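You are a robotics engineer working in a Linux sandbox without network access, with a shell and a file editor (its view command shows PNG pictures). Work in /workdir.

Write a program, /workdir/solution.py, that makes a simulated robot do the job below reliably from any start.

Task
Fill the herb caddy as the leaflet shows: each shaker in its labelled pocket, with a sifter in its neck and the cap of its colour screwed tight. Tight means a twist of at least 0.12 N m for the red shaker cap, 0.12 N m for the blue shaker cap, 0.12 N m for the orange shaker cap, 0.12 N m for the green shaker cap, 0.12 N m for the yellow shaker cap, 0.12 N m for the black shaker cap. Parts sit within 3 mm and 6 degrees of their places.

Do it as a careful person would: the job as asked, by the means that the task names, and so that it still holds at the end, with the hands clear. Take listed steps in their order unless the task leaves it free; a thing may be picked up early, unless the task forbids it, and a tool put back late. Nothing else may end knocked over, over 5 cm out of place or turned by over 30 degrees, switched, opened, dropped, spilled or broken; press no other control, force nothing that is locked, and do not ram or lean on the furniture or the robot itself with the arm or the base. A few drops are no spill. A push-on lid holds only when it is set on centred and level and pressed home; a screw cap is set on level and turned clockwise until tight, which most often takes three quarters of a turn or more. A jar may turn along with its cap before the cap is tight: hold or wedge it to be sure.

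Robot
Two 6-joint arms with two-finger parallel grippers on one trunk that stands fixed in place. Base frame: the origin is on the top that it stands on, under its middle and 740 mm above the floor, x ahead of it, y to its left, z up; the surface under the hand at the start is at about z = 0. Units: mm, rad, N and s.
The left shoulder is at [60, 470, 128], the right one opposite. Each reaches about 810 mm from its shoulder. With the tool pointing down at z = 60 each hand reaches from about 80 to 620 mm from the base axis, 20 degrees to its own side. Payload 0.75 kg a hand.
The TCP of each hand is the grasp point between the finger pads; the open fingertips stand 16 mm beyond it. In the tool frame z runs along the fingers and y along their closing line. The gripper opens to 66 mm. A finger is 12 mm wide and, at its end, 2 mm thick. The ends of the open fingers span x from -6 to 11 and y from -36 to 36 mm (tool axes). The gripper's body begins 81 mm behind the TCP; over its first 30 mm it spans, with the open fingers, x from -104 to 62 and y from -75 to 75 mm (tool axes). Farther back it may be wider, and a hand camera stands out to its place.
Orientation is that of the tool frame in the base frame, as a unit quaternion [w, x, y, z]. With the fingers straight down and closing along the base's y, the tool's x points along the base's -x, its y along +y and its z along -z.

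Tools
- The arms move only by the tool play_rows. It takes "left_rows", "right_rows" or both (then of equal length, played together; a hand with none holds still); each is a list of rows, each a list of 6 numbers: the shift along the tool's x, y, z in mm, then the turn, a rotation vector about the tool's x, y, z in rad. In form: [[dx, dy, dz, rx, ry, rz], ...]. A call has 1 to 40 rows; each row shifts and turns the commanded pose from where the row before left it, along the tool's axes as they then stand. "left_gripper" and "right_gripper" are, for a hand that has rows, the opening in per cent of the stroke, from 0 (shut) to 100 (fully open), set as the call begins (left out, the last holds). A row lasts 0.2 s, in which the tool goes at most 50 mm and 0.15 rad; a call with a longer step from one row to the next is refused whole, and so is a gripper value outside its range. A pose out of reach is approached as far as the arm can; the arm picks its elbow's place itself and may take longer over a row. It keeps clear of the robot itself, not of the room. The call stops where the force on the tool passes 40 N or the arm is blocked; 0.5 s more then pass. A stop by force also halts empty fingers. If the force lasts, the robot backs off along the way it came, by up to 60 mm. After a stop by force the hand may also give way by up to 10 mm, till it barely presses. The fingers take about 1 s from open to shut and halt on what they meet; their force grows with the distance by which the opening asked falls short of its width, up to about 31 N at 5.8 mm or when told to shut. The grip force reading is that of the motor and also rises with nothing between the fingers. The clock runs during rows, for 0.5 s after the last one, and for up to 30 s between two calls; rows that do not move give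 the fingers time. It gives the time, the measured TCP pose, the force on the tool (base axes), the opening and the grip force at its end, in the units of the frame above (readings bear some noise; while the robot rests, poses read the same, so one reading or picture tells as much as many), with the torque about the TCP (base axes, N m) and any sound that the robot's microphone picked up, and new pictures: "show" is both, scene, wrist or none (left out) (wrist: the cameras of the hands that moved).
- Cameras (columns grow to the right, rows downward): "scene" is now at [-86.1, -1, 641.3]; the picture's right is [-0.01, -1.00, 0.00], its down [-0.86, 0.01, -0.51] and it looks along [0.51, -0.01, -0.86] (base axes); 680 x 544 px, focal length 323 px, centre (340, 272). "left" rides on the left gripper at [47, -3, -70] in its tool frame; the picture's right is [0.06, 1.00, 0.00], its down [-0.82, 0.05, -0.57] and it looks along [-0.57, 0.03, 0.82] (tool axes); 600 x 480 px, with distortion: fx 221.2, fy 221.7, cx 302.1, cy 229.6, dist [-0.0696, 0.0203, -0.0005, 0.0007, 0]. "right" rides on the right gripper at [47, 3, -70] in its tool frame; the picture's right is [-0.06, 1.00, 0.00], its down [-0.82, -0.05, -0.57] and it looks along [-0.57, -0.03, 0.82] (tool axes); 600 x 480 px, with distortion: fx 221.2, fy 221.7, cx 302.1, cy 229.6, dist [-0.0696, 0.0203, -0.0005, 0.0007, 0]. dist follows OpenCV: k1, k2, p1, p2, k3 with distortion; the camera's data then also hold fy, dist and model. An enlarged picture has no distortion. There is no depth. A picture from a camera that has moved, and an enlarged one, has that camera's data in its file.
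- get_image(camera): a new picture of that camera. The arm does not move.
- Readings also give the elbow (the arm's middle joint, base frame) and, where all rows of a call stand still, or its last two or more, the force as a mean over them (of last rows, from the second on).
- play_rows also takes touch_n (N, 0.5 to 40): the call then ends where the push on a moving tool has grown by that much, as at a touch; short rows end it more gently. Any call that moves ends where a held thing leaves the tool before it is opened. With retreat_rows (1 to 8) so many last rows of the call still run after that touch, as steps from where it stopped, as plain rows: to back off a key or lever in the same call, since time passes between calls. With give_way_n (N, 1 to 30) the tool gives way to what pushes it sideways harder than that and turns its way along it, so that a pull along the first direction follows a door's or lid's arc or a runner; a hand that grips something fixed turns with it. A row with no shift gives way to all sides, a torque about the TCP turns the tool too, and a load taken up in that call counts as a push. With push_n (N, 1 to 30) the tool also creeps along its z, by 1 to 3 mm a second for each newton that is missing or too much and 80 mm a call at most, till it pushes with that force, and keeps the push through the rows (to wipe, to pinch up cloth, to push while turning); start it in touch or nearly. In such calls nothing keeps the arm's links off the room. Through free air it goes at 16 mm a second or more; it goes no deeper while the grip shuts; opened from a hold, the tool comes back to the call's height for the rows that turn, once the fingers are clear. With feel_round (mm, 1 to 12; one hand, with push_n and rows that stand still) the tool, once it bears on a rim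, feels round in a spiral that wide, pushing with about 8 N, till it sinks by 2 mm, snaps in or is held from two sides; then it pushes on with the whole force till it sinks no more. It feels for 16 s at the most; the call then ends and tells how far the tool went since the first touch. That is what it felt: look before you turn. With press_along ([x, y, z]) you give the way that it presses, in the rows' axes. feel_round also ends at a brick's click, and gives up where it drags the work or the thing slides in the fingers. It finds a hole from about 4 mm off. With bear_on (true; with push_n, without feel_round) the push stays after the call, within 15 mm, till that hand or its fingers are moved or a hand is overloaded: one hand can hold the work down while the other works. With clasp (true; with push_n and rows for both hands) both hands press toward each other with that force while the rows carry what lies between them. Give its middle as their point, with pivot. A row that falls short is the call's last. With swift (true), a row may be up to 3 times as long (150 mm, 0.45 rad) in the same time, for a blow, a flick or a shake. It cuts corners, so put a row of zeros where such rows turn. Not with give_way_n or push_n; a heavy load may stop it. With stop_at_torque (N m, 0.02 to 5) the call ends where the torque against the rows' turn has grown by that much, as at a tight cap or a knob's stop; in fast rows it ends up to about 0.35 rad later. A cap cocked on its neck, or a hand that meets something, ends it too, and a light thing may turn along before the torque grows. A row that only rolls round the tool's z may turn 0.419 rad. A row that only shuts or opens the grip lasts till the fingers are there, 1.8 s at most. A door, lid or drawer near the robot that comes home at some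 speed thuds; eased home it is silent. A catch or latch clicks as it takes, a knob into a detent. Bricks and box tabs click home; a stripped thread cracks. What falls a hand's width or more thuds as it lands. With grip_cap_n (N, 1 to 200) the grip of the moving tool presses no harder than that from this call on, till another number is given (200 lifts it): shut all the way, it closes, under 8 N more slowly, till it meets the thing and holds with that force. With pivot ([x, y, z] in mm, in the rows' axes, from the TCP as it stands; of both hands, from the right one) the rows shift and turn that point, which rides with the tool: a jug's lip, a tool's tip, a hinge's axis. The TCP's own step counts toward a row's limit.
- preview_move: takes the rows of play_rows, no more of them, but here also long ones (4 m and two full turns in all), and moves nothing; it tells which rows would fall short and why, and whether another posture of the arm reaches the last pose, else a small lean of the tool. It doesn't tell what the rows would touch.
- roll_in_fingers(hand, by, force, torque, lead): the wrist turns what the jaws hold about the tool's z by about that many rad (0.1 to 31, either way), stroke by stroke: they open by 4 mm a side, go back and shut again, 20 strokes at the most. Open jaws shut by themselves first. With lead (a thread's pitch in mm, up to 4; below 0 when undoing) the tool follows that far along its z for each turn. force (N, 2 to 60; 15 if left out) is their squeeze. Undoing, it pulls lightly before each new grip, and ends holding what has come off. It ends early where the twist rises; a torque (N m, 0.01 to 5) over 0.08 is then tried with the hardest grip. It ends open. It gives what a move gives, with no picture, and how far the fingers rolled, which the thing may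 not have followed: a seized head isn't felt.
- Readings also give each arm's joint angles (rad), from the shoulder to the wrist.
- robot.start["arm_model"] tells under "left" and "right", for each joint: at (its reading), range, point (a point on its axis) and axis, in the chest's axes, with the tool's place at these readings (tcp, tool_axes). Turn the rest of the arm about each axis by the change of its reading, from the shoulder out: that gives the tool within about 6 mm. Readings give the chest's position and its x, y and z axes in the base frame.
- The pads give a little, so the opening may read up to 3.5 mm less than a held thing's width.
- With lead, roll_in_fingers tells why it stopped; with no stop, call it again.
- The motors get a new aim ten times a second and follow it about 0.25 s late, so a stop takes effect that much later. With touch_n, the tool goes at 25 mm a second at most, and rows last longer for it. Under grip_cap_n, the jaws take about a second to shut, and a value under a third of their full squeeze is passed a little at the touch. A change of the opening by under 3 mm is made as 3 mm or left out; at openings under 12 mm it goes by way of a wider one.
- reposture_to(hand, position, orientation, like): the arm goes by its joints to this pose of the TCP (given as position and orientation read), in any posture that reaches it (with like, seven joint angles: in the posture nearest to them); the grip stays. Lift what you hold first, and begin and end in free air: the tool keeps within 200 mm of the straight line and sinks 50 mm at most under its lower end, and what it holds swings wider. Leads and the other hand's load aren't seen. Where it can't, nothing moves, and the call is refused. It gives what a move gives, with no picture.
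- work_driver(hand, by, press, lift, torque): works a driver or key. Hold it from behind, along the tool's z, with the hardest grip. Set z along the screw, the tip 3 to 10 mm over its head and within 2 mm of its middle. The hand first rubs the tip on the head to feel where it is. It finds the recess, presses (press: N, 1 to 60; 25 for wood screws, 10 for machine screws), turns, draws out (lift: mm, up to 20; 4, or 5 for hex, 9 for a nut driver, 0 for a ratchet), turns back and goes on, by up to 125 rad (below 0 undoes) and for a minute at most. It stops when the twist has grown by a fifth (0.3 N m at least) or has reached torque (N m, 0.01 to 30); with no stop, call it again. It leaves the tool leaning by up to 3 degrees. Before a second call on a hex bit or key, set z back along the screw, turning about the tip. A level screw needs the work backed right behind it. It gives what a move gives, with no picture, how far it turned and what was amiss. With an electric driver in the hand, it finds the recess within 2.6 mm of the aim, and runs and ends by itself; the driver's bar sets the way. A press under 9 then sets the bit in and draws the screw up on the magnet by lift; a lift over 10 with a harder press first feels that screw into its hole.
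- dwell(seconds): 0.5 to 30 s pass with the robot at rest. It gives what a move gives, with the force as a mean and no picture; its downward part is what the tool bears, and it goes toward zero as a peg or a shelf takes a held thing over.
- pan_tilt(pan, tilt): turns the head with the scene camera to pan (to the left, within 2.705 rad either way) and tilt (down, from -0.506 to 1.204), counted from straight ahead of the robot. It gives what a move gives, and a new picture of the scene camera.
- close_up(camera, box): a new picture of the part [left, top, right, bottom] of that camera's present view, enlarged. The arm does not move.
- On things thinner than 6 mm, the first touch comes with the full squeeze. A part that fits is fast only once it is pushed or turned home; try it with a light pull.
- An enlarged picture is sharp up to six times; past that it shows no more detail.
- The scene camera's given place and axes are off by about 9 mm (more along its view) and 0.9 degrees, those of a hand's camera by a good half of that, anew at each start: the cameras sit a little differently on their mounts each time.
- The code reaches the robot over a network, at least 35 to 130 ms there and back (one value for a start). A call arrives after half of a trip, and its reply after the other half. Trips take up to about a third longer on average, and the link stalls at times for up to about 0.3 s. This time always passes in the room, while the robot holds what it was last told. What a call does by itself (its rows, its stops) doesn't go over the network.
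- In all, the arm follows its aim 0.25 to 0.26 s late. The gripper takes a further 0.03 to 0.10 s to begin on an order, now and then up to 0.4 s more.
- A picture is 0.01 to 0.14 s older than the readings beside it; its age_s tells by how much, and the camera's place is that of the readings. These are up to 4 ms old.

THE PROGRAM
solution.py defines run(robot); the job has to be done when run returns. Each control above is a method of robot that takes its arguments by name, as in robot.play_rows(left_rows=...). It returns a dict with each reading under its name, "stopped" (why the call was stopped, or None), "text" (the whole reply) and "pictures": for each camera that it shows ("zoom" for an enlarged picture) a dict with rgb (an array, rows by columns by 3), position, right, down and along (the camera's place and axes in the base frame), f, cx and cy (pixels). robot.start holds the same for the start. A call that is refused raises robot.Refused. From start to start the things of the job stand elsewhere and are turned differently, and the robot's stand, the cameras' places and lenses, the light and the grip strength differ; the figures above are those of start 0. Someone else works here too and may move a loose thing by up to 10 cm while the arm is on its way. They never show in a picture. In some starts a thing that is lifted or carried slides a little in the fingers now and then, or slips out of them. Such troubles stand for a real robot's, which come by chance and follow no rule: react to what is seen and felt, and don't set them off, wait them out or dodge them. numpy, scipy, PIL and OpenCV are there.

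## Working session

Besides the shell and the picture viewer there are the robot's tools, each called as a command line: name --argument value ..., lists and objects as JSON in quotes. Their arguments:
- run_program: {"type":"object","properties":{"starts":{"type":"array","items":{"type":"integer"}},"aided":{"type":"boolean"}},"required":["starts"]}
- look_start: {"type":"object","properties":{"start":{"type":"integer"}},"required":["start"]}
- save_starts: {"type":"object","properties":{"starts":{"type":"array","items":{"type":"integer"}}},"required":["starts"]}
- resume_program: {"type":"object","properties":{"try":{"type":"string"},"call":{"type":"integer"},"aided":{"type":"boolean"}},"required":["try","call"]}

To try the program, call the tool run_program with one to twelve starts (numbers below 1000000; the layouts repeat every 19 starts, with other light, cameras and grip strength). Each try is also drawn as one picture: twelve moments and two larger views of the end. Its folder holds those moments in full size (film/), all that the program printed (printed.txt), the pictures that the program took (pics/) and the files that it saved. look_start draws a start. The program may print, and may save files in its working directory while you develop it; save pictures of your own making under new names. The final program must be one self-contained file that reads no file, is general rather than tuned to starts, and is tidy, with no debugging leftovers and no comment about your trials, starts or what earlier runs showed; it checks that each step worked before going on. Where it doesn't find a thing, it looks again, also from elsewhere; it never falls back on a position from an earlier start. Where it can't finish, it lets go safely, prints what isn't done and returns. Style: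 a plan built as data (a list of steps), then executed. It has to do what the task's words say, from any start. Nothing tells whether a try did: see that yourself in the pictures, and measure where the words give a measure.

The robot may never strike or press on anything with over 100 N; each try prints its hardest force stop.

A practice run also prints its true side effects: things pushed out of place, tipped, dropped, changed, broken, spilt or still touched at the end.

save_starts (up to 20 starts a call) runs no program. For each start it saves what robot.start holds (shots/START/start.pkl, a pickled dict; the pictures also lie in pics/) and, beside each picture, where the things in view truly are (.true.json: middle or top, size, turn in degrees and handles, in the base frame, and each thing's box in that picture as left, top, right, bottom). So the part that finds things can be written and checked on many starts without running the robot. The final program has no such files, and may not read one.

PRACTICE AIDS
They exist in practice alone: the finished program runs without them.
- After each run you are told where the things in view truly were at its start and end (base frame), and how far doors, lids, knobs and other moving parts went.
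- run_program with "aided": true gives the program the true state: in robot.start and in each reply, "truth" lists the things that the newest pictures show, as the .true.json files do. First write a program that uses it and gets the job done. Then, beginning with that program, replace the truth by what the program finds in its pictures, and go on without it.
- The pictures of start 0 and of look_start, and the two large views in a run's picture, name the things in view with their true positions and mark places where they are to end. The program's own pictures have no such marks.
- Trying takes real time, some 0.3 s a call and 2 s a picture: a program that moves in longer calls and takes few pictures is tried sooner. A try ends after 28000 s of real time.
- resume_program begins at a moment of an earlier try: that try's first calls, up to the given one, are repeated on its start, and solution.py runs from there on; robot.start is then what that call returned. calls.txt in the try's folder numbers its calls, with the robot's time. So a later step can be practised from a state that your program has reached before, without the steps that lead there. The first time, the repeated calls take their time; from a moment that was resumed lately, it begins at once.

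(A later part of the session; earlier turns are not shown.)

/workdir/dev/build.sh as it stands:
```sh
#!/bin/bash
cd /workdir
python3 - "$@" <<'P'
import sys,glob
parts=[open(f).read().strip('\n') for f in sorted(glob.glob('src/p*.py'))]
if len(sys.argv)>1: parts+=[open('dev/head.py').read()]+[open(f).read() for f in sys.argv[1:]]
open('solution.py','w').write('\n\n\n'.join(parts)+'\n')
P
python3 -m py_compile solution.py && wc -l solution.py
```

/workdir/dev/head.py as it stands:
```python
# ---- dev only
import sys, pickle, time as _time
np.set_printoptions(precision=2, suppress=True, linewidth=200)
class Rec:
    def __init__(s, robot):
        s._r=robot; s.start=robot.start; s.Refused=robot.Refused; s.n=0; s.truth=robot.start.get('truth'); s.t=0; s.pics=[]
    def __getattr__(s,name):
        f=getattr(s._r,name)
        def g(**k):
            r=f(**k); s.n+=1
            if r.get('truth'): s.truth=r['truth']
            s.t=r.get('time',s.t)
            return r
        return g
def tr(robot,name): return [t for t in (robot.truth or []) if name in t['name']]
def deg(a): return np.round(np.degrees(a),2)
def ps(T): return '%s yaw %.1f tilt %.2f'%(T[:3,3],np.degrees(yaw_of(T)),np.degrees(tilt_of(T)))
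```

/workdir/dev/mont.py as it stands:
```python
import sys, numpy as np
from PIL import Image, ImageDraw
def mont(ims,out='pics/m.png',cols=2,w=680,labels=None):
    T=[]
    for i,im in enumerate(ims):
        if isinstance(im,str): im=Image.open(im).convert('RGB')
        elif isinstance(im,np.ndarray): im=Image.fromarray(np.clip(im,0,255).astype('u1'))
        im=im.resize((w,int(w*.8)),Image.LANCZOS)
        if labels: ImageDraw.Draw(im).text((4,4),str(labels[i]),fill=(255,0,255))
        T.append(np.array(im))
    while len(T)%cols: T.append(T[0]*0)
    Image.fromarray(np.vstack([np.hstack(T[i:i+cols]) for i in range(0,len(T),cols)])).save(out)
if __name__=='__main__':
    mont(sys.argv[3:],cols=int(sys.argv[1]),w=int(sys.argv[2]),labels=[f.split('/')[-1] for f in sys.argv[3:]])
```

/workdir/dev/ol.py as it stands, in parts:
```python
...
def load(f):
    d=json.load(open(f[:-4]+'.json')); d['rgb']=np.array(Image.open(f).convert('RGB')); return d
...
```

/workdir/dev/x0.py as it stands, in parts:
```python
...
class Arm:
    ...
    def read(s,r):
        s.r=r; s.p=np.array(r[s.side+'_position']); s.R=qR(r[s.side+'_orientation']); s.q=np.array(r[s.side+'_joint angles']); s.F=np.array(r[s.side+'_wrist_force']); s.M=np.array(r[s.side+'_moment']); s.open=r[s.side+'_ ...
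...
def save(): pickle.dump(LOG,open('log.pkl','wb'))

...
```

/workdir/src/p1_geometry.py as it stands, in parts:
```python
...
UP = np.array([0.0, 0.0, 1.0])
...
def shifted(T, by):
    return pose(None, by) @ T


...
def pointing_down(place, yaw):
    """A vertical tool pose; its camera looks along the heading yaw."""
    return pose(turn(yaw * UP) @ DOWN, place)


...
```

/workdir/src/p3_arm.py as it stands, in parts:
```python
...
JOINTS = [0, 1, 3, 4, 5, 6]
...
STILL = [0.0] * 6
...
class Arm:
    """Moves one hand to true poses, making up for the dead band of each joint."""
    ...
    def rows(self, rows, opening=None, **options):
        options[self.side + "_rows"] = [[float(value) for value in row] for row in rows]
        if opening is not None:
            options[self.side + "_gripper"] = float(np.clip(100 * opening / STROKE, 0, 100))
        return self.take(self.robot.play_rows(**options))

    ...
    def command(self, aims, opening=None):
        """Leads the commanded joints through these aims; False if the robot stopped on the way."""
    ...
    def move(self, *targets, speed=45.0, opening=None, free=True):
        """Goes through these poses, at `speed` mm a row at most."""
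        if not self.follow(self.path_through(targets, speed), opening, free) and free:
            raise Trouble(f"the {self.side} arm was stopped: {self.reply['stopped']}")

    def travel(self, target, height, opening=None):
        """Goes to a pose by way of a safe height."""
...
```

```bash
cd /workdir; cat runs/009_start0/out.txt | cut -c1-230; for s in 2 3; do grep -v '^     ' runs/009_start$s/out.txt | cut -c1-200 | grep -v open; done
```

```text
parked [ 297.4 -398.4  222.3] yaw 16.1 tilt 0.32 4.7 3.066621780395508
parked [300.6 400.  221.6] yaw -16.0 tilt 0.32 10.5 6.665625810623169
caddy [322.38  37.93  -8.14] yaw 19.7 tilt 0.85 1.0 [{'name': 'bamboo herb caddy', 'centre': [306.0, 25.0, 17.0], 'size': [240.0, 170.0, 34.0], 'yaw': 19.0, 'tilt': 0, 'foot_top_z': [0.0, 34.0]}]
right [317.49  22.33 146.39] yaw 62.7 tilt 7.45 | seen 0.90 n 170 pred [-22.79  -2.32   2.38   1.48   1.1   -2.13] worst 1.1 t 14.9 12
right [338.34   2.24 181.7 ] yaw 10.2 tilt 15.43 | seen 0.95 n 227 pred [ 1.79 -0.85 -0.92 -0.14 -0.35 -0.21] worst 1.3 t 17.9 14
right [313.07  29.58 156.69] yaw -40.5 tilt 4.58 | seen 0.85 n 203 pred [-0.02  0.36 -0.13 -0.31  0.07 -0.  ] worst 1.2 t 21.0 17
right [275.57  37.88 189.77] yaw -86.8 tilt 16.21 | seen 0.91 n 218 pred [ 0.42  0.18  0.32  0.02  0.01 -0.03] worst 1.2 t 23.8 20
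right [298.49  41.24 135.04] yaw 44.6 tilt 15.04 | seen 0.90 n 179 pred [ 0.19 -0.42 -0.05  0.02 -0.01  0.03] worst 1.1 t 29.3 25
right [304.19 -23.31 183.58] yaw 106.7 tilt 20.05 | seen 0.93 n 223 pred [0.25 0.32 0.52 0.24 0.02 0.05] worst 1.2 t 32.9 28
right [335.26  23.05 145.86] yaw 154.0 tilt 10.02 | seen 0.97 n 200 pred [-0.23  0.33 -0.03  0.06 -0.06  0.01] worst 1.1 t 35.8 31
right [320.11  25.97 186.3 ] yaw -148.1 tilt 8.59 | seen 0.97 n 233 pred [0.15 0.14 0.35 0.13 0.04 0.02] worst 1.2 t 38.9 34
errors [  1.73   3.22  -5.79 -18.17  -0.34 -34.74   2.37  -0.31  12.71  12.26  -2.29  -0.79   1.76   0.29   4.    -4.89  -6.26]
yellow r 494 hover err [-1.    3.87 -0.81  0.56  0.15  0.29] | caddy 167 [-0.42  0.93 -0.25 -0.02  0.    0.03] lag [ -2.51 -21.73  -7.45  -3.04   5.2   -2.43]
     0 [ 1.87 -0.06  0.23 -0.13 -0.23  0.02] [ -3.3  -10.75   3.99  -2.28  -2.73   2.4 ]
     1 [-0.84  0.33 -1.81  0.09  0.46  0.11] [ -3.55 -10.98  -1.53   0.59   2.82  -2.99]
     2 [ 1.08 -1.08  0.32 -0.59  0.1  -0.15] [ -3.07 -13.12  -9.    -0.61  -1.02   0.93]
     3 [-0.74  1.31  0.37  0.22  0.64  0.27] [ -2.57 -11.78 -11.03  -1.4   -2.38   0.49]
     4 [ 1.27  0.43  0.22 -0.16 -0.07  0.01] [ -3.87 -12.55 -10.24   0.19   9.58   4.04]
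     5 [ 0.17 -0.28  0.1  -0.23  0.41 -0.15] [ -2.39 -12.03 -11.54   4.2    9.45   4.47]
     6 [-1.62 -0.79  0.17 -0.4   0.95 -0.15] [ -2.24 -12.39 -10.81  -1.92   2.54  -4.46]
black r 549 hover err [ 1.64 -0.92 -4.54 -0.69  0.47 -0.03] | caddy 188 [-0.42  0.41 -0.05  0.06  0.05 -0.  ] lag [ -0.81 -31.14  -1.73   2.5    0.96   0.59]
     0 [ 0.22 -0.47  1.34 -0.06 -0.11  0.06] [  1.67 -42.67   5.74   0.67  -6.96   5.41]
     1 [-1.48  0.63  0.91  0.45  0.32 -0.05] [  1.97 -39.66   3.21  -0.59  -4.98   5.53]
     2 [-0.38 -0.06 -0.16  0.3  -0.17 -0.04] [  1.13 -38.22   0.41  -6.09  -2.76   3.91]
     3 [ 0.72 -0.06 -0.15  0.22 -0.41 -0.04] [  1.28 -39.83   3.31  -3.29  -4.6    3.59]
     4 [-1.38  0.84 -1.37  0.51 -0.02 -0.15] [  0.17 -38.38  -4.73  -1.01   1.68   1.51]
     5 [ 0.72 -0.35  0.76  0.48 -0.6  -0.04] [  1.31 -40.32  -6.71  -6.85   3.12  -1.82]
     6 [ 0.52 -0.25  0.96  0.48 -0.6  -0.04] [  0.89 -40.18  -2.02   5.     2.57  -3.22]
open 66 65.9 85.0
open 44 44.1 86.3
open 36 35.9 87.4
open 20 19.9 88.5
open 8 8.0 89.6
caddy [322.38  37.94  -8.14] yaw 19.7 tilt 0.85 1.0 [{'name': 'bamboo herb caddy', 'centre': [306.0, 25.0, 17.0], 'size': [240.0, 170.0, 34.0], 'yaw': 19.0, 'tilt': 0, 'foot_top_z': [0.0, 34.0]}]
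left [324.55  39.74 147.72] yaw -58.7 tilt 0.00 | seen 0.78 n 188 pred [-28.23  -2.7    6.1   -0.29   2.86   4.52] worst 2.0 t 99.6 82
left [296.09  27.   184.23] yaw -111.2 tilt 14.32 | seen 0.91 n 219 pred [0.27 0.11 0.73 0.14 0.06 0.07] worst 2.1 t 102.2 85
left [326.01  36.2  157.42] yaw -161.9 tilt 0.00 | seen 0.94 n 202 pred [ 1.5   1.34 -0.07  0.58 -0.18  0.01] worst 2.2 t 105.2 87
left [343.32  73.67 191.4 ] yaw 151.7 tilt 16.21 | seen 0.99 n 222 pred [ 0.04  0.42 -0.06  0.05 -0.02 -0.05] worst 2.1 t 108.2 90
left [352.27  42.   133.62] yaw -75.8 tilt 15.22 | seen 0.82 n 197 pred [-0.22  0.48 -0.21  0.01  0.08 -0.02] worst 2.2 t 113.7 94
left [281.9   90.53 182.62] yaw -14.7 tilt 20.05 | seen 0.87 n 209 pred [-0.21 -0.26 -0.09 -0.13  0.17 -0.05] worst 2.3 t 117.3 97
left [305.99  31.25 146.37] yaw 32.9 tilt 8.59 | seen 0.85 n 172 pred [-0.23 -0.15 -0.03 -0.14  0.16  0.06] worst 2.3 t 120.2 100
left [319.63  27.52 186.52] yaw 90.2 tilt 0.00 | seen 0.97 n 232 pred [-0.04  0.07  0.11 -0.13  0.16  0.  ] worst 2.3 t 123.2 103
errors [  2.34   4.76  -1.89 -39.7  -10.08 -70.23   1.11  -4.94  11.53   6.07  -0.65   1.05  -0.37   2.78   2.54   6.3   10.29]
green r 448 hover err [-0.59  2.2   2.18 -0.39  0.16  0.03] | caddy 156 [-0.25 -0.4  -0.06  0.06  0.04 -0.01] lag [ -0.53 -15.59  -7.94  -3.45  -2.43   3.86]
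     0 [ 0.13  0.37  0.24 -0.   -0.26  0.01] [ 0.62  0.22 -4.24 -2.92 -5.25  4.88]
     1 [ 0.22  0.08 -1.67  0.06 -0.17  0.01] [ 1.11 -3.79 -4.63 -4.18 -4.33  5.87]
     2 [ 0.26 -0.33  0.83  0.47 -0.17  0.04] [-0.33 -6.8  -9.   -1.39 -3.36  3.14]
     3 [ 0.35 -0.02 -1.78  0.78 -0.11  0.19] [-0.26 -4.04 -9.58 -0.49  0.28  0.29]
     4 [-0.35 -0.21 -1.7   0.75  0.05  0.28] [ -0.62  -4.01 -15.99   3.01   7.69  -8.13]
     5 [ 0.28 -0.31 -0.3   1.17  0.05 -0.3 ] [-0.64 -8.09 -9.12 -3.81 -0.14 -2.73]
     6 [ 0.29 -0.41 -0.3   1.17  0.05 -0.04] [-0.69 -8.35 -8.71 -3.88  2.29  3.86]
red r 459 hover err [ 0.06  0.55 -0.85 -0.06  0.34 -0.15] | caddy 161 [ 0.02 -0.24  0.04  0.15 -0.04  0.01] lag [ -0.3  -15.4   -8.53  -3.97   1.46   4.8 ]
     0 [ 1.41 -0.72  0.79  0.2   0.02  0.19] [  3.35  -7.64   9.87  -6.31 -12.91   6.23]
     1 [ 1.42  0.56 -0.47  0.58 -0.14  0.07] [  3.93  -8.12   8.05  -0.39 -13.13  -3.76]
     2 [-0.91  0.67 -3.72  0.4   0.18 -0.29] [ 2.48 -7.28 -4.6   2.5  -1.48 -0.35]
     3 [-0.99  2.38 -2.91  0.85  0.27  0.06] [  3.1   -6.42 -16.47  -5.3    2.19   6.53]
     4 [-0.28  0.07 -0.62  0.51  0.2   0.07] [  2.67  -8.06 -13.58   2.65  -0.3   -3.4 ]
     5 [ 0.13 -0.74  0.59  0.43  0.06 -0.26] [  1.97  -8.22 -10.35   3.99  -2.16  -0.07]
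     6 [-0.87  0.08 -0.03  0.71  0.35  0.19] [  1.82  -6.57 -10.74   2.05  -2.28   3.78]
orange r 481 hover err [ 0.8  -1.14  1.   -0.19 -0.09 -0.48] | caddy 173 [-0.02  0.25  0.02  0.07  0.11 -0.05] lag [  1.01 -21.91   0.    -2.6   -4.95   8.07]
     0 [ 0.22 -0.19 -2.22  0.03 -0.32  0.24] [-3.02 -9.2   0.15 -1.61  0.36  4.83]
     1 [-0.86  1.54 -0.95  0.41  0.11  0.26] [ -1.82  -7.93 -16.9   -3.16   6.72  -4.35]
     2 [-0.44  0.05  1.23  0.39  0.22 -0.16] [ -2.46 -10.8   -8.79   5.44  -4.23  -1.75]
     3 [-0.65 -0.25  1.21  0.26  0.31  0.06] [-1.72 -7.77 -9.3   2.65 -4.05  4.62]
     4 [0.26 0.44 0.45 0.64 0.15 0.06] [-1.98 -9.16 -6.67  0.66 -8.42  2.82]
     5 [ 0.24 -2.06 -0.58 -0.06  0.13  0.05] [-2.27 -9.04 -8.86  2.96  3.85 -3.65]
     6 [-1.84  0.38 -0.23  0.61  0.85 -0.04] [-3.28 -9.53 -9.99  0.75  3.8  -4.05]
yellow r 530 hover err [-0.14 -0.03  0.68 -0.26  0.44  0.25] | caddy 175 [ 0.16 -0.41  0.09 -0.05  0.04 -0.03] lag [  1.57 -22.44  -2.82  -4.3   -1.52   0.02]
     0 [ 0.69  1.19 -2.19  0.11 -0.18  0.1 ] [ 4.73 -6.82 -7.42 -4.69  1.7  -5.36]
     1 [-0.6   0.18 -0.11  0.08 -0.02 -0.03] [  2.82  -8.34 -15.78   5.13   5.7   -6.35]
     2 [-0.5  -0.12  0.57  0.15  0.08 -0.28] [  3.22 -10.99 -10.57  -6.9   -0.38  -1.6 ]
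     3 [ 1.1  -0.13  0.25  0.09 -0.43 -0.19] [  3.06  -9.98 -13.49  -0.8    5.73   4.33]
     4 [-0.5  -0.42  0.29  0.08 -0.02 -0.03] [  2.58 -10.84 -11.8    4.32   5.82   4.04]
     5 [-0.5   0.67  0.21  0.43 -0.11 -0.18] [  1.94 -10.93 -11.93  -2.61   2.01   6.32]
     6 [ 1.09 -1.65  0.26 -0.3  -0.59  0.21] [  1.94  -9.7  -13.97  -0.36   4.48   1.47]
black r 539 hover err [-1.45  1.22 -1.85  0.79  0.06 -0.15] | caddy 175 [ 0.24 -0.01  0.27  0.04  0.09 -0.01] lag [ -1.75 -25.21  -3.33   4.14   0.02  -2.21]
     0 [-3.32 -0.71 -0.56 -0.05  0.21 -0.39] [ -8.96 -34.66  -5.06   4.55  -1.27  -3.7 ]
     1 [-0.24  0.14 -1.69 -0.39  0.3   0.  ] [ -6.68 -34.49  -9.15   0.15   1.71  -2.88]
     2 [ 0.07  0.33  1.95 -0.89 -0.05 -0.  ] [ -6.41 -30.26 -17.76   1.21   9.48  -2.59]
     3 [-0.85  1.44 -3.66 -0.83  0.05 -0.05] [ -6.52 -27.79 -20.19   0.2   12.    -1.68]
     4 [ 1.27  1.15  5.74 -0.98  0.01  0.12] [ -3.05 -27.53 -11.31  -0.57  -2.26   6.65]
     5 [ 2.75  0.94 -0.98 -1.12 -0.59  0.62] [  3.64 -27.63  -5.59  -3.34  -0.4    0.99]
     6 [-0.95  0.5  -2.69 -0.9  -0.46 -0.21] [  1.49 -31.84 -14.15  -3.45  14.01  -1.96]
open 66 65.9 189.8
open 44 44.1 191.1
open 36 35.9 192.2
open 20 19.9 193.5
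open 8 8.0 194.6
real 159.28924226760864 calls 150
parked [ 299.5 -401.3  221.7] yaw 16.3 tilt 0.47 3.4 2.085566282272339
parked [299.8 401.5 222.4] yaw -16.3 tilt 0.87 6.7 4.219336032867432
caddy [323.45 -17.7   -3.6 ] yaw 95.1 tilt 0.28 1.0 [{'name': 'bamboo herb caddy', 'centre': [330.0, -21.0, 17.0], 'size': [240.0, 170.0, 34.0], 'yaw': 95.0, 'tilt': 0, 'foot_top_z': [0.0, 34.0]}]
right [324.49 -18.54 147.45] yaw 59.8 tilt 0.00 | seen 0.97 n 232 pred [ 0.54 -5.45 -3.6  -0.07 -0.93 -1.29] worst 0.5 t 11.1 9
right [345.51 -40.83 183.21] yaw 7.3 tilt 14.34 | seen 0.84 n 201 pred [-1.8   1.2   0.23  0.36 -0.03  0.12] worst 0.4 t 13.9 12
right [320.58 -16.8  157.15] yaw -43.3 tilt 0.00 | seen 0.97 n 233 pred [-2.49  0.54 -0.15  0.59 -0.07 -0.02] worst 1.1 t 17.0 14
right [278.19 -16.57 190.01] yaw -89.7 tilt 16.21 | seen 1.00 n 239 pred [ 0.78  0.36 -0.04  0.03 -0.16  0.03] worst 1.1 t 20.1 17
right [305.36  -1.51 134.9 ] yaw 42.3 tilt 14.43 | seen 0.87 n 209 pred [-0.24 -0.13 -0.26 -0.08  0.02 -0.01] worst 1.2 t 25.8 22
right [300.44 -77.15 183.42] yaw 103.8 tilt 20.05 | seen 0.95 n 222 pred [-0.06  0.27  0.04 -0.12  0.07 -0.04] worst 1.2 t 29.5 26
right [338.91 -25.17 146.15] yaw 151.4 tilt 8.59 | seen 0.95 n 199 pred [-0.2   0.11  0.22  0.05  0.11  0.04] worst 1.2 t 32.4 29
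right [327.93 -18.22 186.53] yaw -151.2 tilt 2.86 | seen 0.97 n 233 pred [-0.01 -0.16  1.1   0.05  0.09  0.  ] worst 2.4 t 35.6 31
errors [ 12.5    2.18  -9.54 -21.2   22.31  -9.79   1.94   0.15   0.02   4.44  -1.99  -0.07  -0.6   -4.85  -1.15   9.11   5.54]
green r 434 hover err [-2.66  1.31  2.81  0.73 -0.18  0.01] | caddy 161 [-0.05 -0.34  0.15 -0.07  0.05 -0.05] lag [ -0.16 -16.02  -8.49  -2.28  -0.26   1.81]
red r 497 hover err [ 0.32 -3.44 -2.08 -0.05 -0.34  0.2 ] | caddy 174 [-0.23 -0.13  0.08  0.11  0.05 -0.04] lag [  0.91 -15.44 -11.81   2.48   1.1    5.72]
yellow r 487 hover err [ 2.32  2.82  2.33  0.87 -0.02  0.16] | caddy 134 [-0.02 -0.34 -0.08 -0.09  0.07  0.01] lag [  0.14 -22.01  -7.13  -4.9    3.68   3.61]
black r 544 hover err [ 2.76 -3.77 -2.57 -0.27 -0.05  0.1 ] | caddy 183 [-0.25 -0.17 -0.07  0.04  0.1   0.01] lag [  2.17 -25.84  -0.83  -0.21  -5.66   7.43]
caddy [323.48 -17.69  -3.64] yaw 95.1 tilt 0.28 1.0 [{'name': 'bamboo herb caddy', 'centre': [330.0, -21.0, 17.0], 'size': [240.0, 170.0, 34.0], 'yaw': 95.0, 'tilt': 0, 'foot_top_z': [0.0, 34.0]}]
left [321.67  -8.11 146.66] yaw -61.6 tilt 4.58 | seen 0.89 n 202 pred [ 4.66  3.33  6.96  1.95 -0.37 -0.54] worst 0.9 t 122.3 99
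left [288.44 -11.43 182.  ] yaw -114.1 tilt 15.89 | seen 0.73 n 165 pred [ 1.39 -3.4   0.86  0.28 -0.06  0.13] worst 1.0 t 125.2 101
left [319.92  -6.87 156.28] yaw -164.8 tilt 6.88 | seen 0.67 n 145 pred [-0.16 -1.44  0.19  0.39  0.1  -0.08] worst 1.1 t 128.3 104
left [345.91  16.71 190.78] yaw 148.9 tilt 16.21 | seen 0.79 n 181 pred [ 0.64  0.08 -0.6   0.51  0.21 -0.09] worst 1.3 t 131.1 106
left [344.4    1.78 133.38] yaw -79.8 tilt 15.43 | seen 0.85 n 176 pred [ 0.18  0.09 -0.08  0.28  0.11 -0.01] worst 1.3 t 136.6 111
left [285.99  36.77 181.97] yaw -17.6 tilt 20.05 | seen 0.61 n 146 pred [ 0.11 -0.45 -0.08 -0.01 -0.11  0.04] worst 1.3 t 140.1 114
left [302.68 -15.36 145.13] yaw 29.7 tilt 9.74 | seen 0.72 n 174 pred [-0.14  0.28  0.21  0.19  0.12 -0.04] worst 1.3 t 142.9 117
left [309.23  -7.76 185.22] yaw 87.6 tilt 8.59 | seen 0.76 n 183 pred [ 0.1   0.24  0.16  0.23  0.12 -0.05] worst 1.3 t 146.0 119
errors [  0.59  -0.37  14.36 -27.45 -33.26   9.11   0.27   1.82 -10.71   0.35  -0.15   1.17   2.08   5.29   0.77   0.09  -1.  ]
red r 537 hover err [ 0.77  0.2  -0.96  0.46 -0.01 -0.23] | caddy 140 [-0.37  0.36  0.03  0.1   0.16 -0.09] lag [ -1.74 -25.04  -5.45   3.4   -0.64   2.3 ]
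orange r 466 hover err [ 2.11 -2.19  4.   -1.1  -0.18 -0.06] | caddy 160 [-0.27  0.59  0.34  0.12  0.13 -0.14] lag [  1.65 -15.55 -14.25  -2.49   6.84   5.18]
blue r 501 hover err [ 1.63  1.21  1.79 -0.24 -0.09  0.01] | caddy 183 [-0.01  0.41 -0.02  0.18  0.07 -0.1 ] lag [  0.9  -14.09 -12.57   3.02   5.1    2.04]
real 158.34945964813232 calls 149
parked [ 299.6 -399.6  221.4] yaw 16.3 tilt 0.51 4.5 2.7673017978668213
parked [300.  400.5 222.4] yaw -15.9 tilt 0.34 7.8 4.790972948074341
caddy [ 363.88 -100.15   16.49] yaw 158.1 tilt 0.98 1.0 [{'name': 'bamboo herb caddy', 'centre': [358.0, -83.0, 17.0], 'size': [240.0, 170.0, 34.0], 'yaw': 158.0, 'tilt': 0, 'foot_top_z': [0.0, 34.0]}
right [ 365.33 -100.95  148.06] yaw 50.6 tilt 0.00 | seen 0.80 n 191 pred [ 25.49 -19.74  -2.65  -2.33  -1.55  -0.53] worst 1.2 t 11.2 9
right [ 383.54 -125.75  183.74] yaw -1.8 tilt 14.32 | seen 1.00 n 240 pred [-1.6  -5.33  0.36 -0.61  0.22 -0.18] worst 1.1 t 14.1 11
right [361.25 -99.4  157.76] yaw -52.5 tilt 0.00 | seen 0.93 n 198 pred [-1.55  0.58  0.3  -0.26 -0.04  0.  ] worst 1.3 t 17.1 14
right [318.84 -92.28 190.48] yaw -98.9 tilt 16.21 | seen 1.00 n 240 pred [-0.43 -0.85  0.81  0.15  0.   -0.03] worst 1.3 t 20.2 17
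right [358.34 -70.13 133.85] yaw 34.2 tilt 17.32 | seen 0.86 n 206 pred [-0.49 -0.39  0.31 -0.08 -0.14  0.06] worst 1.2 t 25.9 22
right [ 331.77 -154.82  184.19] yaw 94.6 tilt 20.05 | seen 0.90 n 216 pred [ 0.38 -0.77 -0.16 -0.18 -0.17  0.02] worst 1.2 t 29.6 25
right [ 377.81 -109.5   146.83] yaw 142.3 tilt 8.59 | seen 0.96 n 217 pred [ 0.41 -0.05 -0.21 -0.08 -0.14  0.  ] worst 1.2 t 32.5 28
right [372.47 -95.37 186.86] yaw -160.4 tilt 0.00 | seen 1.00 n 220 pred [ 0.12  0.05 -0.25 -0.17 -0.14  0.  ] worst 1.2 t 35.5 30
errors [ -2.37   1.85   1.65 -27.86  29.92  -8.84   0.99  -5.15   8.93  -9.43  -0.53  -4.86   3.91  -3.84  -3.55  -7.91  -5.18]
green r 464 hover err [-0.51  0.76  0.83 -0.14 -0.12 -0.2 ] | caddy 157 [ 0.64  0.43 -0.32 -0.05 -0.14  0.06] lag [  0.44 -22.1   -2.03  -0.44  -4.15  -2.38]
red r 433 hover err [ 1.08 -0.02 -0.22 -0.03 -0.26 -0.32] | caddy 158 [ 0.64  0.13 -0.18  0.04 -0.18  0.03] lag [  1.22 -19.07  -7.03   1.42   1.62  -2.22]
orange r 414 hover err [-0.33  0.86  1.8   0.43 -0.16 -0.16] | caddy 181 [ 0.46 -0.5  -0.29  0.03 -0.18  0.06] lag [ -0.52 -17.68 -11.13  -0.67   3.96   1.22]
yellow r 538 hover err [ 0.76 -1.01 -2.64 -0.37 -0.17 -0.1 ] | caddy 172 [-0.37  0.41  0.04 -0.09 -0.09  0.04] lag [  1.21 -23.32  -5.41   2.05   2.09   6.4 ]
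black r 511 hover err [-3.79 -0.31 -5.03 -0.08  0.01  0.33] | caddy 182 [-0.21 -0.44  0.   -0.15 -0.04  0.05] lag [ -2.27 -20.81 -13.09   6.15   7.09  -0.26]
blue r 495 hover err [-1.37 -1.89  0.3  -0.39 -0.01 -0.1 ] | caddy 123 [ 0.11 -0.95  0.06 -0.14 -0.2   0.03] lag [  0.81 -23.59  -2.3    3.81  -0.03   3.65]
caddy [ 363.9  -100.15   16.47] yaw 158.1 tilt 0.99 1.0 [{'name': 'bamboo herb caddy', 'centre': [358.0, -83.0, 17.0], 'size': [240.0, 170.0, 34.0], 'yaw': 158.0, 'tilt': 0, 'foot_top_z': [0.0, 34.0]}
left [348.35 -63.69 140.69] yaw -61.9 tilt 20.05 | seen 0.95 n 187 pred [  5.49 -15.2   -0.7   -3.12   3.92  -3.77] worst 2.2 t 129.1 103
left [316.55 -68.62 175.99] yaw -113.5 tilt 22.82 | seen 0.98 n 236 pred [-1.19  3.    0.28  0.08 -0.06 -0.36] worst 1.9 t 132.1 106
left [349.32 -68.25 152.46] yaw -165.7 tilt 18.33 | seen 0.94 n 196 pred [-1.75 -0.19  0.31  0.02 -0.07 -0.04] worst 1.9 t 135.1 108
left [374.42 -44.05 186.48] yaw 146.9 tilt 23.60 | seen 0.99 n 237 pred [ 0.07  0.5   0.43 -0.03  0.06 -0.11] worst 1.9 t 137.9 111
left [374.75 -60.91 129.85] yaw -80.7 tilt 23.27 | seen 0.97 n 187 pred [-0.08  0.29  0.2  -0.08  0.05  0.02] worst 2.0 t 143.3 115
left [326.5  -44.76 182.47] yaw -17.9 tilt 20.05 | seen 0.97 n 234 pred [-0.28  0.19  0.25  0.01  0.17  0.04] worst 2.0 t 146.8 118
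left [331.36 -75.85 140.32] yaw 28.5 tilt 19.22 | seen 0.90 n 215 pred [-0.06 -0.35 -0.45 -0.19  0.12  0.04] worst 2.1 t 149.5 120
left [335.78 -65.21 180.24] yaw 88.5 tilt 19.48 | seen 0.93 n 224 pred [ 0.06 -0.01 -0.35 -0.18  0.03  0.01] worst 2.1 t 152.7 123
errors [-8.67 -6.48  0.99 52.6  18.99 61.94  3.27 -1.71 14.81 -9.99 -0.73 -2.12  2.55  3.18  4.33 -7.19 -9.94]
real 138.99700713157654 calls 136
```

```bash
cd /workdir && cat > dev/e2.py <<'E'
def run(robot):
    robot=Rec(robot); sys.stdout=open('out.txt','w',buffering=1); t0=_time.time()
    a=Arm(robot,'right'); b=Arm(robot,'left')
    b.travel(pointing_down((300,400,220),0),200)
    T=pointing_down((380,-70,100),0.6); a.travel(shifted(T,15*UP),160); a.move(T,speed=10)
    log=[]
    def rec(tag): log.append((tag,robot.t,a.aim.copy(),a.joints.copy(),np.array(a.reply['right_joint angles'])[JOINTS],a.reply['right_position'],a.reply['right_wrist_force'],a.reply['right_moment']))
    rec('start')
    for i in range(5): a.rows([STILL]); rec('still')
    for j in range(6):
        n=[8,20,14,10,10,8][j]
        for s in (1,-1,-1,1)[:3]:
            for k in range(n if s==1 else n*3//4):
                aim=a.aim.copy(); aim[j]+=s*.0015; a.command([aim]); rec('j%d %d'%(j,s))
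        for k in range(2): a.rows([STILL]); rec('still')
    pickle.dump(log,open('log.pkl','wb'))
E
dev/build.sh dev/e2.py
```

```text
850 solution.py
```

run_program --starts '[0]' --aided true

```text
start 0: the program ran to its end; ended at 190 s after 196 calls; force stops 0; side effects: none; picture: runs/010_start0/film.png
truly, at the start (base frame, mm): bamboo herb caddy middle [306.0, 25.0, 17.0], turned 19.0 degrees; garlic shaker middle [407.0, 371.0, 41.0], turned -95.0 degrees; white sifter middle [261.0, 371.0, 11.0], turned -90.0 degrees; oregano shaker middle [407.0, 299.0, 41.0], turned -86.0 degrees; white sifter middle [261.0, 299.0, 11.0], turned -90.0 degrees; salt shaker middle [407.0, 227.0, 41.0], turned -82.0 degrees; white sifter middle [261.0, 227.0, 11.0], turned -90.0 degrees; chilli shaker middle [394.0, -178.0, 41.0], turned -95.0 degrees; white sifter middle [248.0, -178.0, 11.0], turned -90.0 degrees; pepper shaker middle [394.0, -250.0, 41.0], turned -86.0 degrees; white sifter middle [172.0, -294.0, 7.0], turned 154.0 degrees; seasoning shaker middle [394.0, -322.0, 41.0], turned -82.0 degrees; white sifter middle [248.0, -322.0, 11.0], turned -90.0 degrees; red shaker cap middle [334.0, 371.0, 15.0], turned -90.0 degrees; blue shaker cap middle [334.0, 299.0, 15.0], turned -90.0 degrees; orange shaker cap middle [334.0, 227.0, 15.0], turned -90.0 degrees
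truly, at the end (base frame, mm): bamboo herb caddy middle [306.0, 25.0, 17.0], turned 19.0 degrees; garlic shaker middle [407.0, 371.0, 41.0], turned -95.0 degrees; white sifter middle [261.0, 371.0, 11.0], turned -90.0 degrees; oregano shaker middle [407.0, 299.0, 41.0], turned -86.0 degrees; white sifter middle [261.0, 299.0, 11.0], turned -90.0 degrees; salt shaker middle [407.0, 227.0, 41.0], turned -82.0 degrees; white sifter middle [261.0, 227.0, 11.0], turned -90.0 degrees; chilli shaker middle [394.0, -178.0, 41.0], turned -95.0 degrees; white sifter middle [248.0, -178.0, 11.0], turned -90.0 degrees; pepper shaker middle [394.0, -250.0, 41.0], turned -86.0 degrees; white sifter middle [172.0, -294.0, 7.0], turned 154.0 degrees; seasoning shaker middle [394.0, -322.0, 41.0], turned -82.0 degrees; white sifter middle [248.0, -322.0, 11.0], turned -90.0 degrees; red shaker cap middle [334.0, 371.0, 15.0], turned -90.0 degrees; blue shaker cap middle [334.0, 299.0, 15.0], turned -90.0 degrees; orange shaker cap middle [334.0, 227.0, 15.0], turned -90.0 degrees
```

```bash
cd /workdir && cat > dev/t3.py <<'E'
import pickle,glob,numpy as np,sys
from PIL import Image, ImageDraw
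L=pickle.load(open(sorted(glob.glob('runs/*/log.pkl'))[-1],'rb'))
A=np.array([l[2] for l in L]);Q=np.array([l[3] for l in L]);R=np.array([l[4] for l in L])
im=Image.new('RGB',(1400,1020),'white');d=ImageDraw.Draw(im)
for j in range(6):
    y0=85+170*j; m=Q[:,j].mean(); d.line([(0,y0+85),(1400,y0+85)],fill='grey'); d.text((2,y0-80),'j%d'%j,fill='black')
    for X,c in ((A,'red'),(R,'lightgreen'),(Q,'blue')):
        off=m+(A[:,j].mean()-m if X is A else 0)
        d.line([(10+i*1380/len(L),y0-(X[i,j]-off)*4000) for i in range(len(L))],fill=c,width=2)
im.save('pics/m.png')
E
python3 dev/t3.py
```

```text
(no output)
```

View /workdir/pics/m.png

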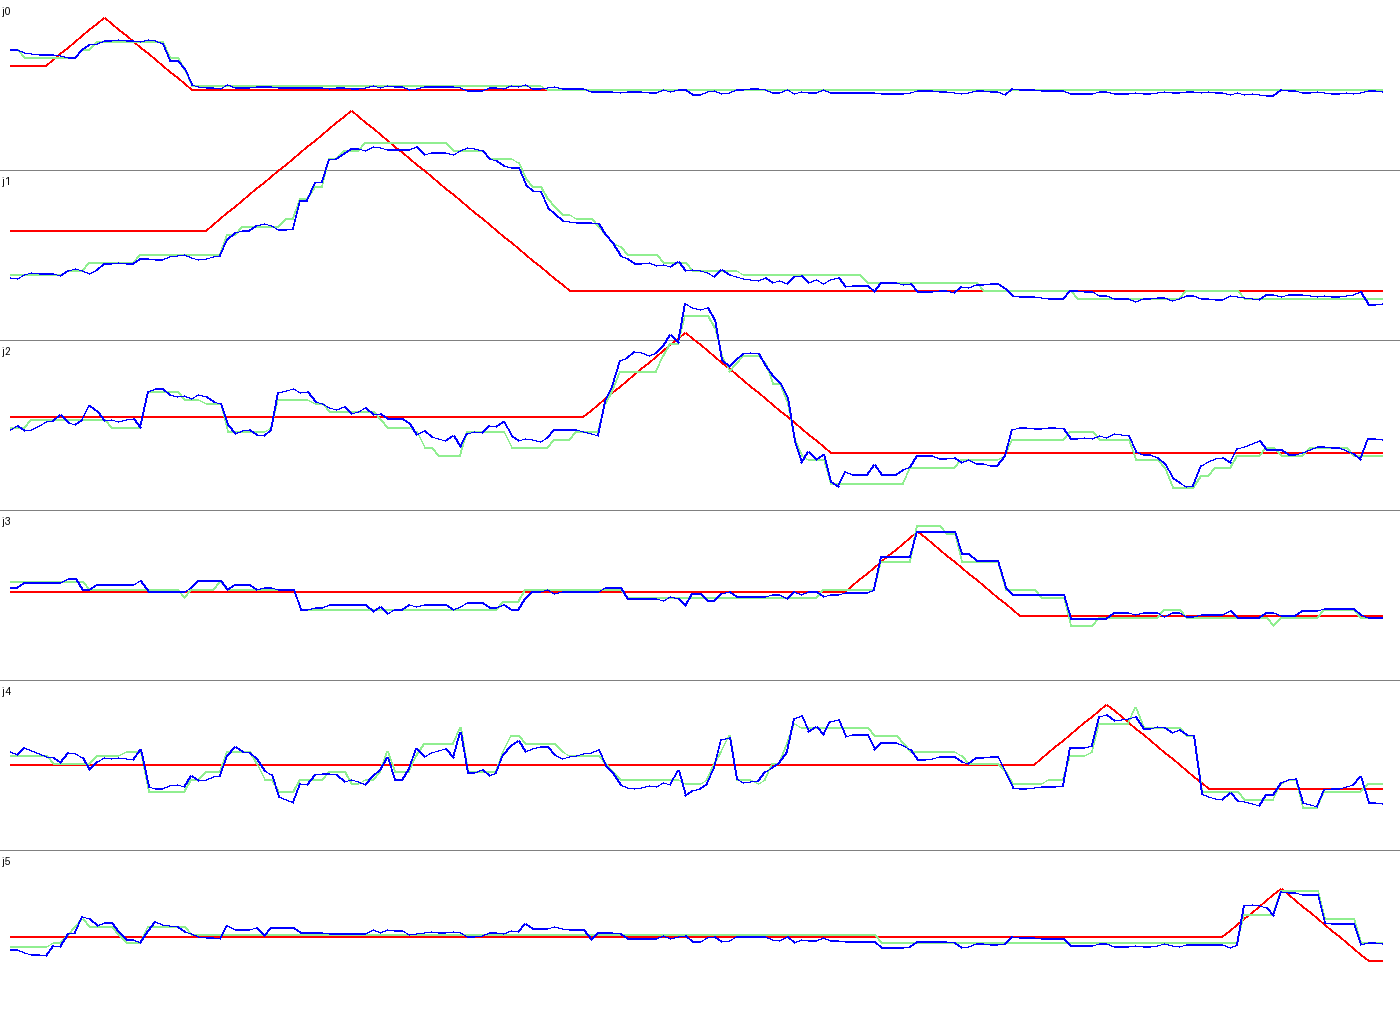

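```bash
cd /workdir && python3 - <<'E'
import pickle,numpy as np
np.set_printoptions(precision=2, suppress=True, linewidth=200)
L=pickle.load(open('runs/010_start0/log.pkl','rb'))
P=np.array([l[5] for l in L]); 
for i,l in enumerate(L):
    if i<14 or l[0]=='still' or l[0].startswith('j5'): print(i,l[0],l[1],P[i]-P[0],P[i]-P[i-1] if i else '',l[6],l[7])
E
python3 - <<'E'
exec(open('/workdir/dev/ol.py').read())
o=pickle.load(open('/workdir/runs/009_start0/log.pkl','rb'))
ims=[]
for s in ('right',):
    for op,p,z in o[s]['pics'][:3]: ims+=[p['rgb'],z['rgb']]
mont(ims,out='/workdir/pics/m.png',w=600)
E
```

```text
0 start 10.4 [0. 0. 0.]  [1.0, 2.8, 2.6] [-0.17, 0.25, 0.03]
1 still 11.2 [ 0.  -0.1 -0.2] [ 0.  -0.1 -0.2] [1.7, 1.5, 1.8] [-0.13, 0.18, 0.03]
2 still 12.0 [ 0.  -0.2 -0.4] [ 0.  -0.1 -0.2] [1.7, 1.9, 2.1] [-0.1, 0.17, 0.0]
3 still 12.7 [ 0.2 -0.3 -0.7] [ 0.2 -0.1 -0.3] [1.3, 2.1, 3.0] [-0.09, 0.16, 0.01]
4 still 13.5 [ 0.2 -0.4 -0.9] [ 0.  -0.1 -0.2] [2.0, 1.9, 2.9] [-0.09, 0.12, 0.01]
5 still 14.3 [ 0.2 -0.5 -1.1] [ 0.  -0.1 -0.2] [1.2, 1.5, 1.5] [-0.11, 0.21, 0.0]
6 j0 1 15.2 [ 0.2 -0.5 -1.2] [ 0.   0.  -0.1] [0.7, -1.3, 1.6] [-0.04, 0.13, 0.01]
7 j0 1 16.2 [ 0.2 -0.7 -1.4] [ 0.  -0.2 -0.2] [-1.0, -0.7, 1.7] [-0.08, 0.11, -0.03]
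8 j0 1 17.2 [ 0.2 -0.7 -1.5] [ 0.   0.  -0.1] [-2.1, -2.1, 0.1] [0.03, 0.06, 0.05]
9 j0 1 18.1 [ 0.2 -0.6 -1.6] [ 0.   0.1 -0.1] [-5.2, -6.4, -0.3] [0.14, -0.01, 0.03]
10 j0 1 19.1 [-0.1 -0.4 -1.7] [-0.3  0.2 -0.1] [-0.4, -0.4, 1.1] [-0.1, 0.17, 0.0]
11 j0 1 20.1 [-0.8 -0.2 -2.4] [-0.7  0.2 -0.7] [-5.2, -7.0, -0.2] [0.23, -0.1, -0.01]
12 j0 1 21.0 [-1.2  0.  -2.5] [-0.4  0.2 -0.1] [-4.3, -6.2, -1.4] [0.21, -0.08, -0.05]
13 j0 1 22.0 [-1.3  0.5 -2.5] [-0.1  0.5  0. ] [-4.6, -6.0, -0.6] [0.2, -0.05, -0.01]
26 still 34.4 [ 2.9 -3.5 -4.9] [0.  0.1 0.1] [-4.8, -5.9, -1.0] [0.11, -0.19, -0.01]
27 still 35.1 [ 3.  -3.5 -4.9] [0.1 0.  0. ] [-4.2, -5.8, -1.9] [0.13, -0.19, 0.02]
78 still 84.3 [ 3.9 -3.5 -7.1] [0.  0.  0.1] [6.3, 8.6, -0.7] [-0.12, 0.05, 0.0]
79 still 85.0 [ 3.9 -3.5 -6.9] [0.  0.  0.2] [6.4, 7.7, -1.2] [-0.1, 0.07, 0.0]
114 still 118.8 [ 5.7 -2.2  4.2] [0.1 0.1 0.1] [-1.2, -2.1, -0.7] [-0.06, 0.0, -0.01]
115 still 119.5 [ 5.7 -2.2  4.2] [0. 0. 0.] [-0.7, -1.0, -0.8] [-0.09, -0.04, -0.02]
140 still 143.4 [ 5.4 -2.   2.2] [0. 0. 0.] [2.0, 2.2, -0.5] [0.02, 0.15, -0.02]
141 still 144.2 [ 5.4 -2.   2.3] [0.  0.  0.1] [1.6, 1.8, 0.1] [-0.01, 0.13, -0.01]
166 still 168.1 [ 8. -1.  5.] [ 0.  -0.1 -0.1] [3.0, 4.4, 2.0] [-0.19, 0.08, 0.0]
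167 still 168.9 [ 8.  -1.   4.9] [ 0.   0.  -0.1] [2.4, 4.0, 2.0] [-0.2, 0.05, 0.01]
168 j5 1 169.9 [ 8.  -1.1  4.7] [ 0.  -0.1 -0.2] [4.5, 5.1, 1.4] [-0.18, 0.05, 0.0]
169 j5 1 170.8 [ 7.8 -1.5  3.8] [-0.2 -0.4 -0.9] [5.0, 5.2, 1.6] [-0.19, 0.08, -0.02]
170 j5 1 171.8 [ 7.9 -1.7  3.8] [ 0.1 -0.2  0. ] [3.0, 3.4, 2.7] [-0.14, 0.15, -0.04]
171 j5 1 172.8 [ 7.8 -1.7  3.7] [-0.1  0.  -0.1] [2.4, 3.6, 1.7] [-0.12, 0.18, -0.02]
172 j5 1 173.7 [ 7.8 -1.8  3.6] [ 0.  -0.1 -0.1] [1.7, 3.0, 0.8] [-0.01, 0.07, -0.04]
173 j5 1 174.7 [ 7.8 -1.8  3.6] [0. 0. 0.] [2.0, 2.6, 0.6] [0.0, 0.09, 0.01]
174 j5 1 175.6 [ 7.8 -1.8  3.6] [0. 0. 0.] [1.3, 1.3, -0.1] [-0.05, 0.05, 0.02]
175 j5 1 176.6 [ 6.9 -1.9  3.8] [-0.9 -0.1  0.2] [-4.6, -5.4, -1.6] [0.09, -0.21, 0.01]
176 j5 -1 177.6 [ 7.  -1.8  3.9] [0.1 0.1 0.1] [-2.9, -4.1, -2.0] [0.09, -0.21, 0.02]
177 j5 -1 178.5 [ 7.  -1.8  4. ] [0.  0.  0.1] [-2.1, -3.9, -1.3] [0.13, -0.16, 0.0]
178 j5 -1 179.5 [ 7.7 -1.   3.9] [ 0.7  0.8 -0.1] [5.5, 5.5, 1.1] [-0.22, 0.1, 0.02]
179 j5 -1 180.5 [ 7.7 -1.1  3.8] [ 0.  -0.1 -0.1] [3.8, 5.8, 1.9] [-0.26, 0.08, 0.01]
180 j5 -1 181.4 [ 7.6 -1.1  3.7] [-0.1  0.  -0.1] [4.0, 5.1, 0.7] [-0.19, 0.12, 0.02]
181 j5 -1 182.4 [ 7.  -1.7  3.6] [-0.6 -0.6 -0.1] [-1.8, -2.0, 0.1] [0.11, 0.0, 0.0]
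182 j5 -1 183.3 [ 7.1 -1.8  3.7] [ 0.1 -0.1  0.1] [-0.3, -1.9, -1.1] [0.03, 0.05, 0.01]
183 j5 -1 184.3 [ 7.1 -1.8  3.7] [0. 0. 0.] [-0.2, 0.4, 0.4] [0.12, 0.0, -0.01]
184 j5 -1 185.3 [ 7.1 -1.7  3.8] [0.  0.1 0.1] [-1.7, -2.2, -2.0] [0.2, -0.08, -0.01]
185 j5 -1 186.2 [ 7.2 -1.7  3.9] [0.1 0.  0.1] [-2.7, -1.9, -1.0] [0.21, -0.07, 0.02]
186 j5 -1 187.2 [ 7.3 -1.8  4. ] [ 0.1 -0.1  0.1] [-2.1, -3.3, -1.1] [0.17, -0.1, 0.0]
187 j5 -1 188.2 [ 7.3 -1.7  4.1] [0.  0.1 0.1] [-0.5, -2.2, -0.7] [0.08, 0.03, 0.02]
188 still 188.9 [ 7.3 -1.7  4.1] [0. 0. 0.] [-1.8, -0.6, -0.2] [0.1, 0.04, -0.03]
189 still 189.7 [ 7.4 -1.7  4. ] [ 0.1  0.  -0.1] [-1.1, -0.3, -0.3] [0.08, 0.04, -0.03]
```

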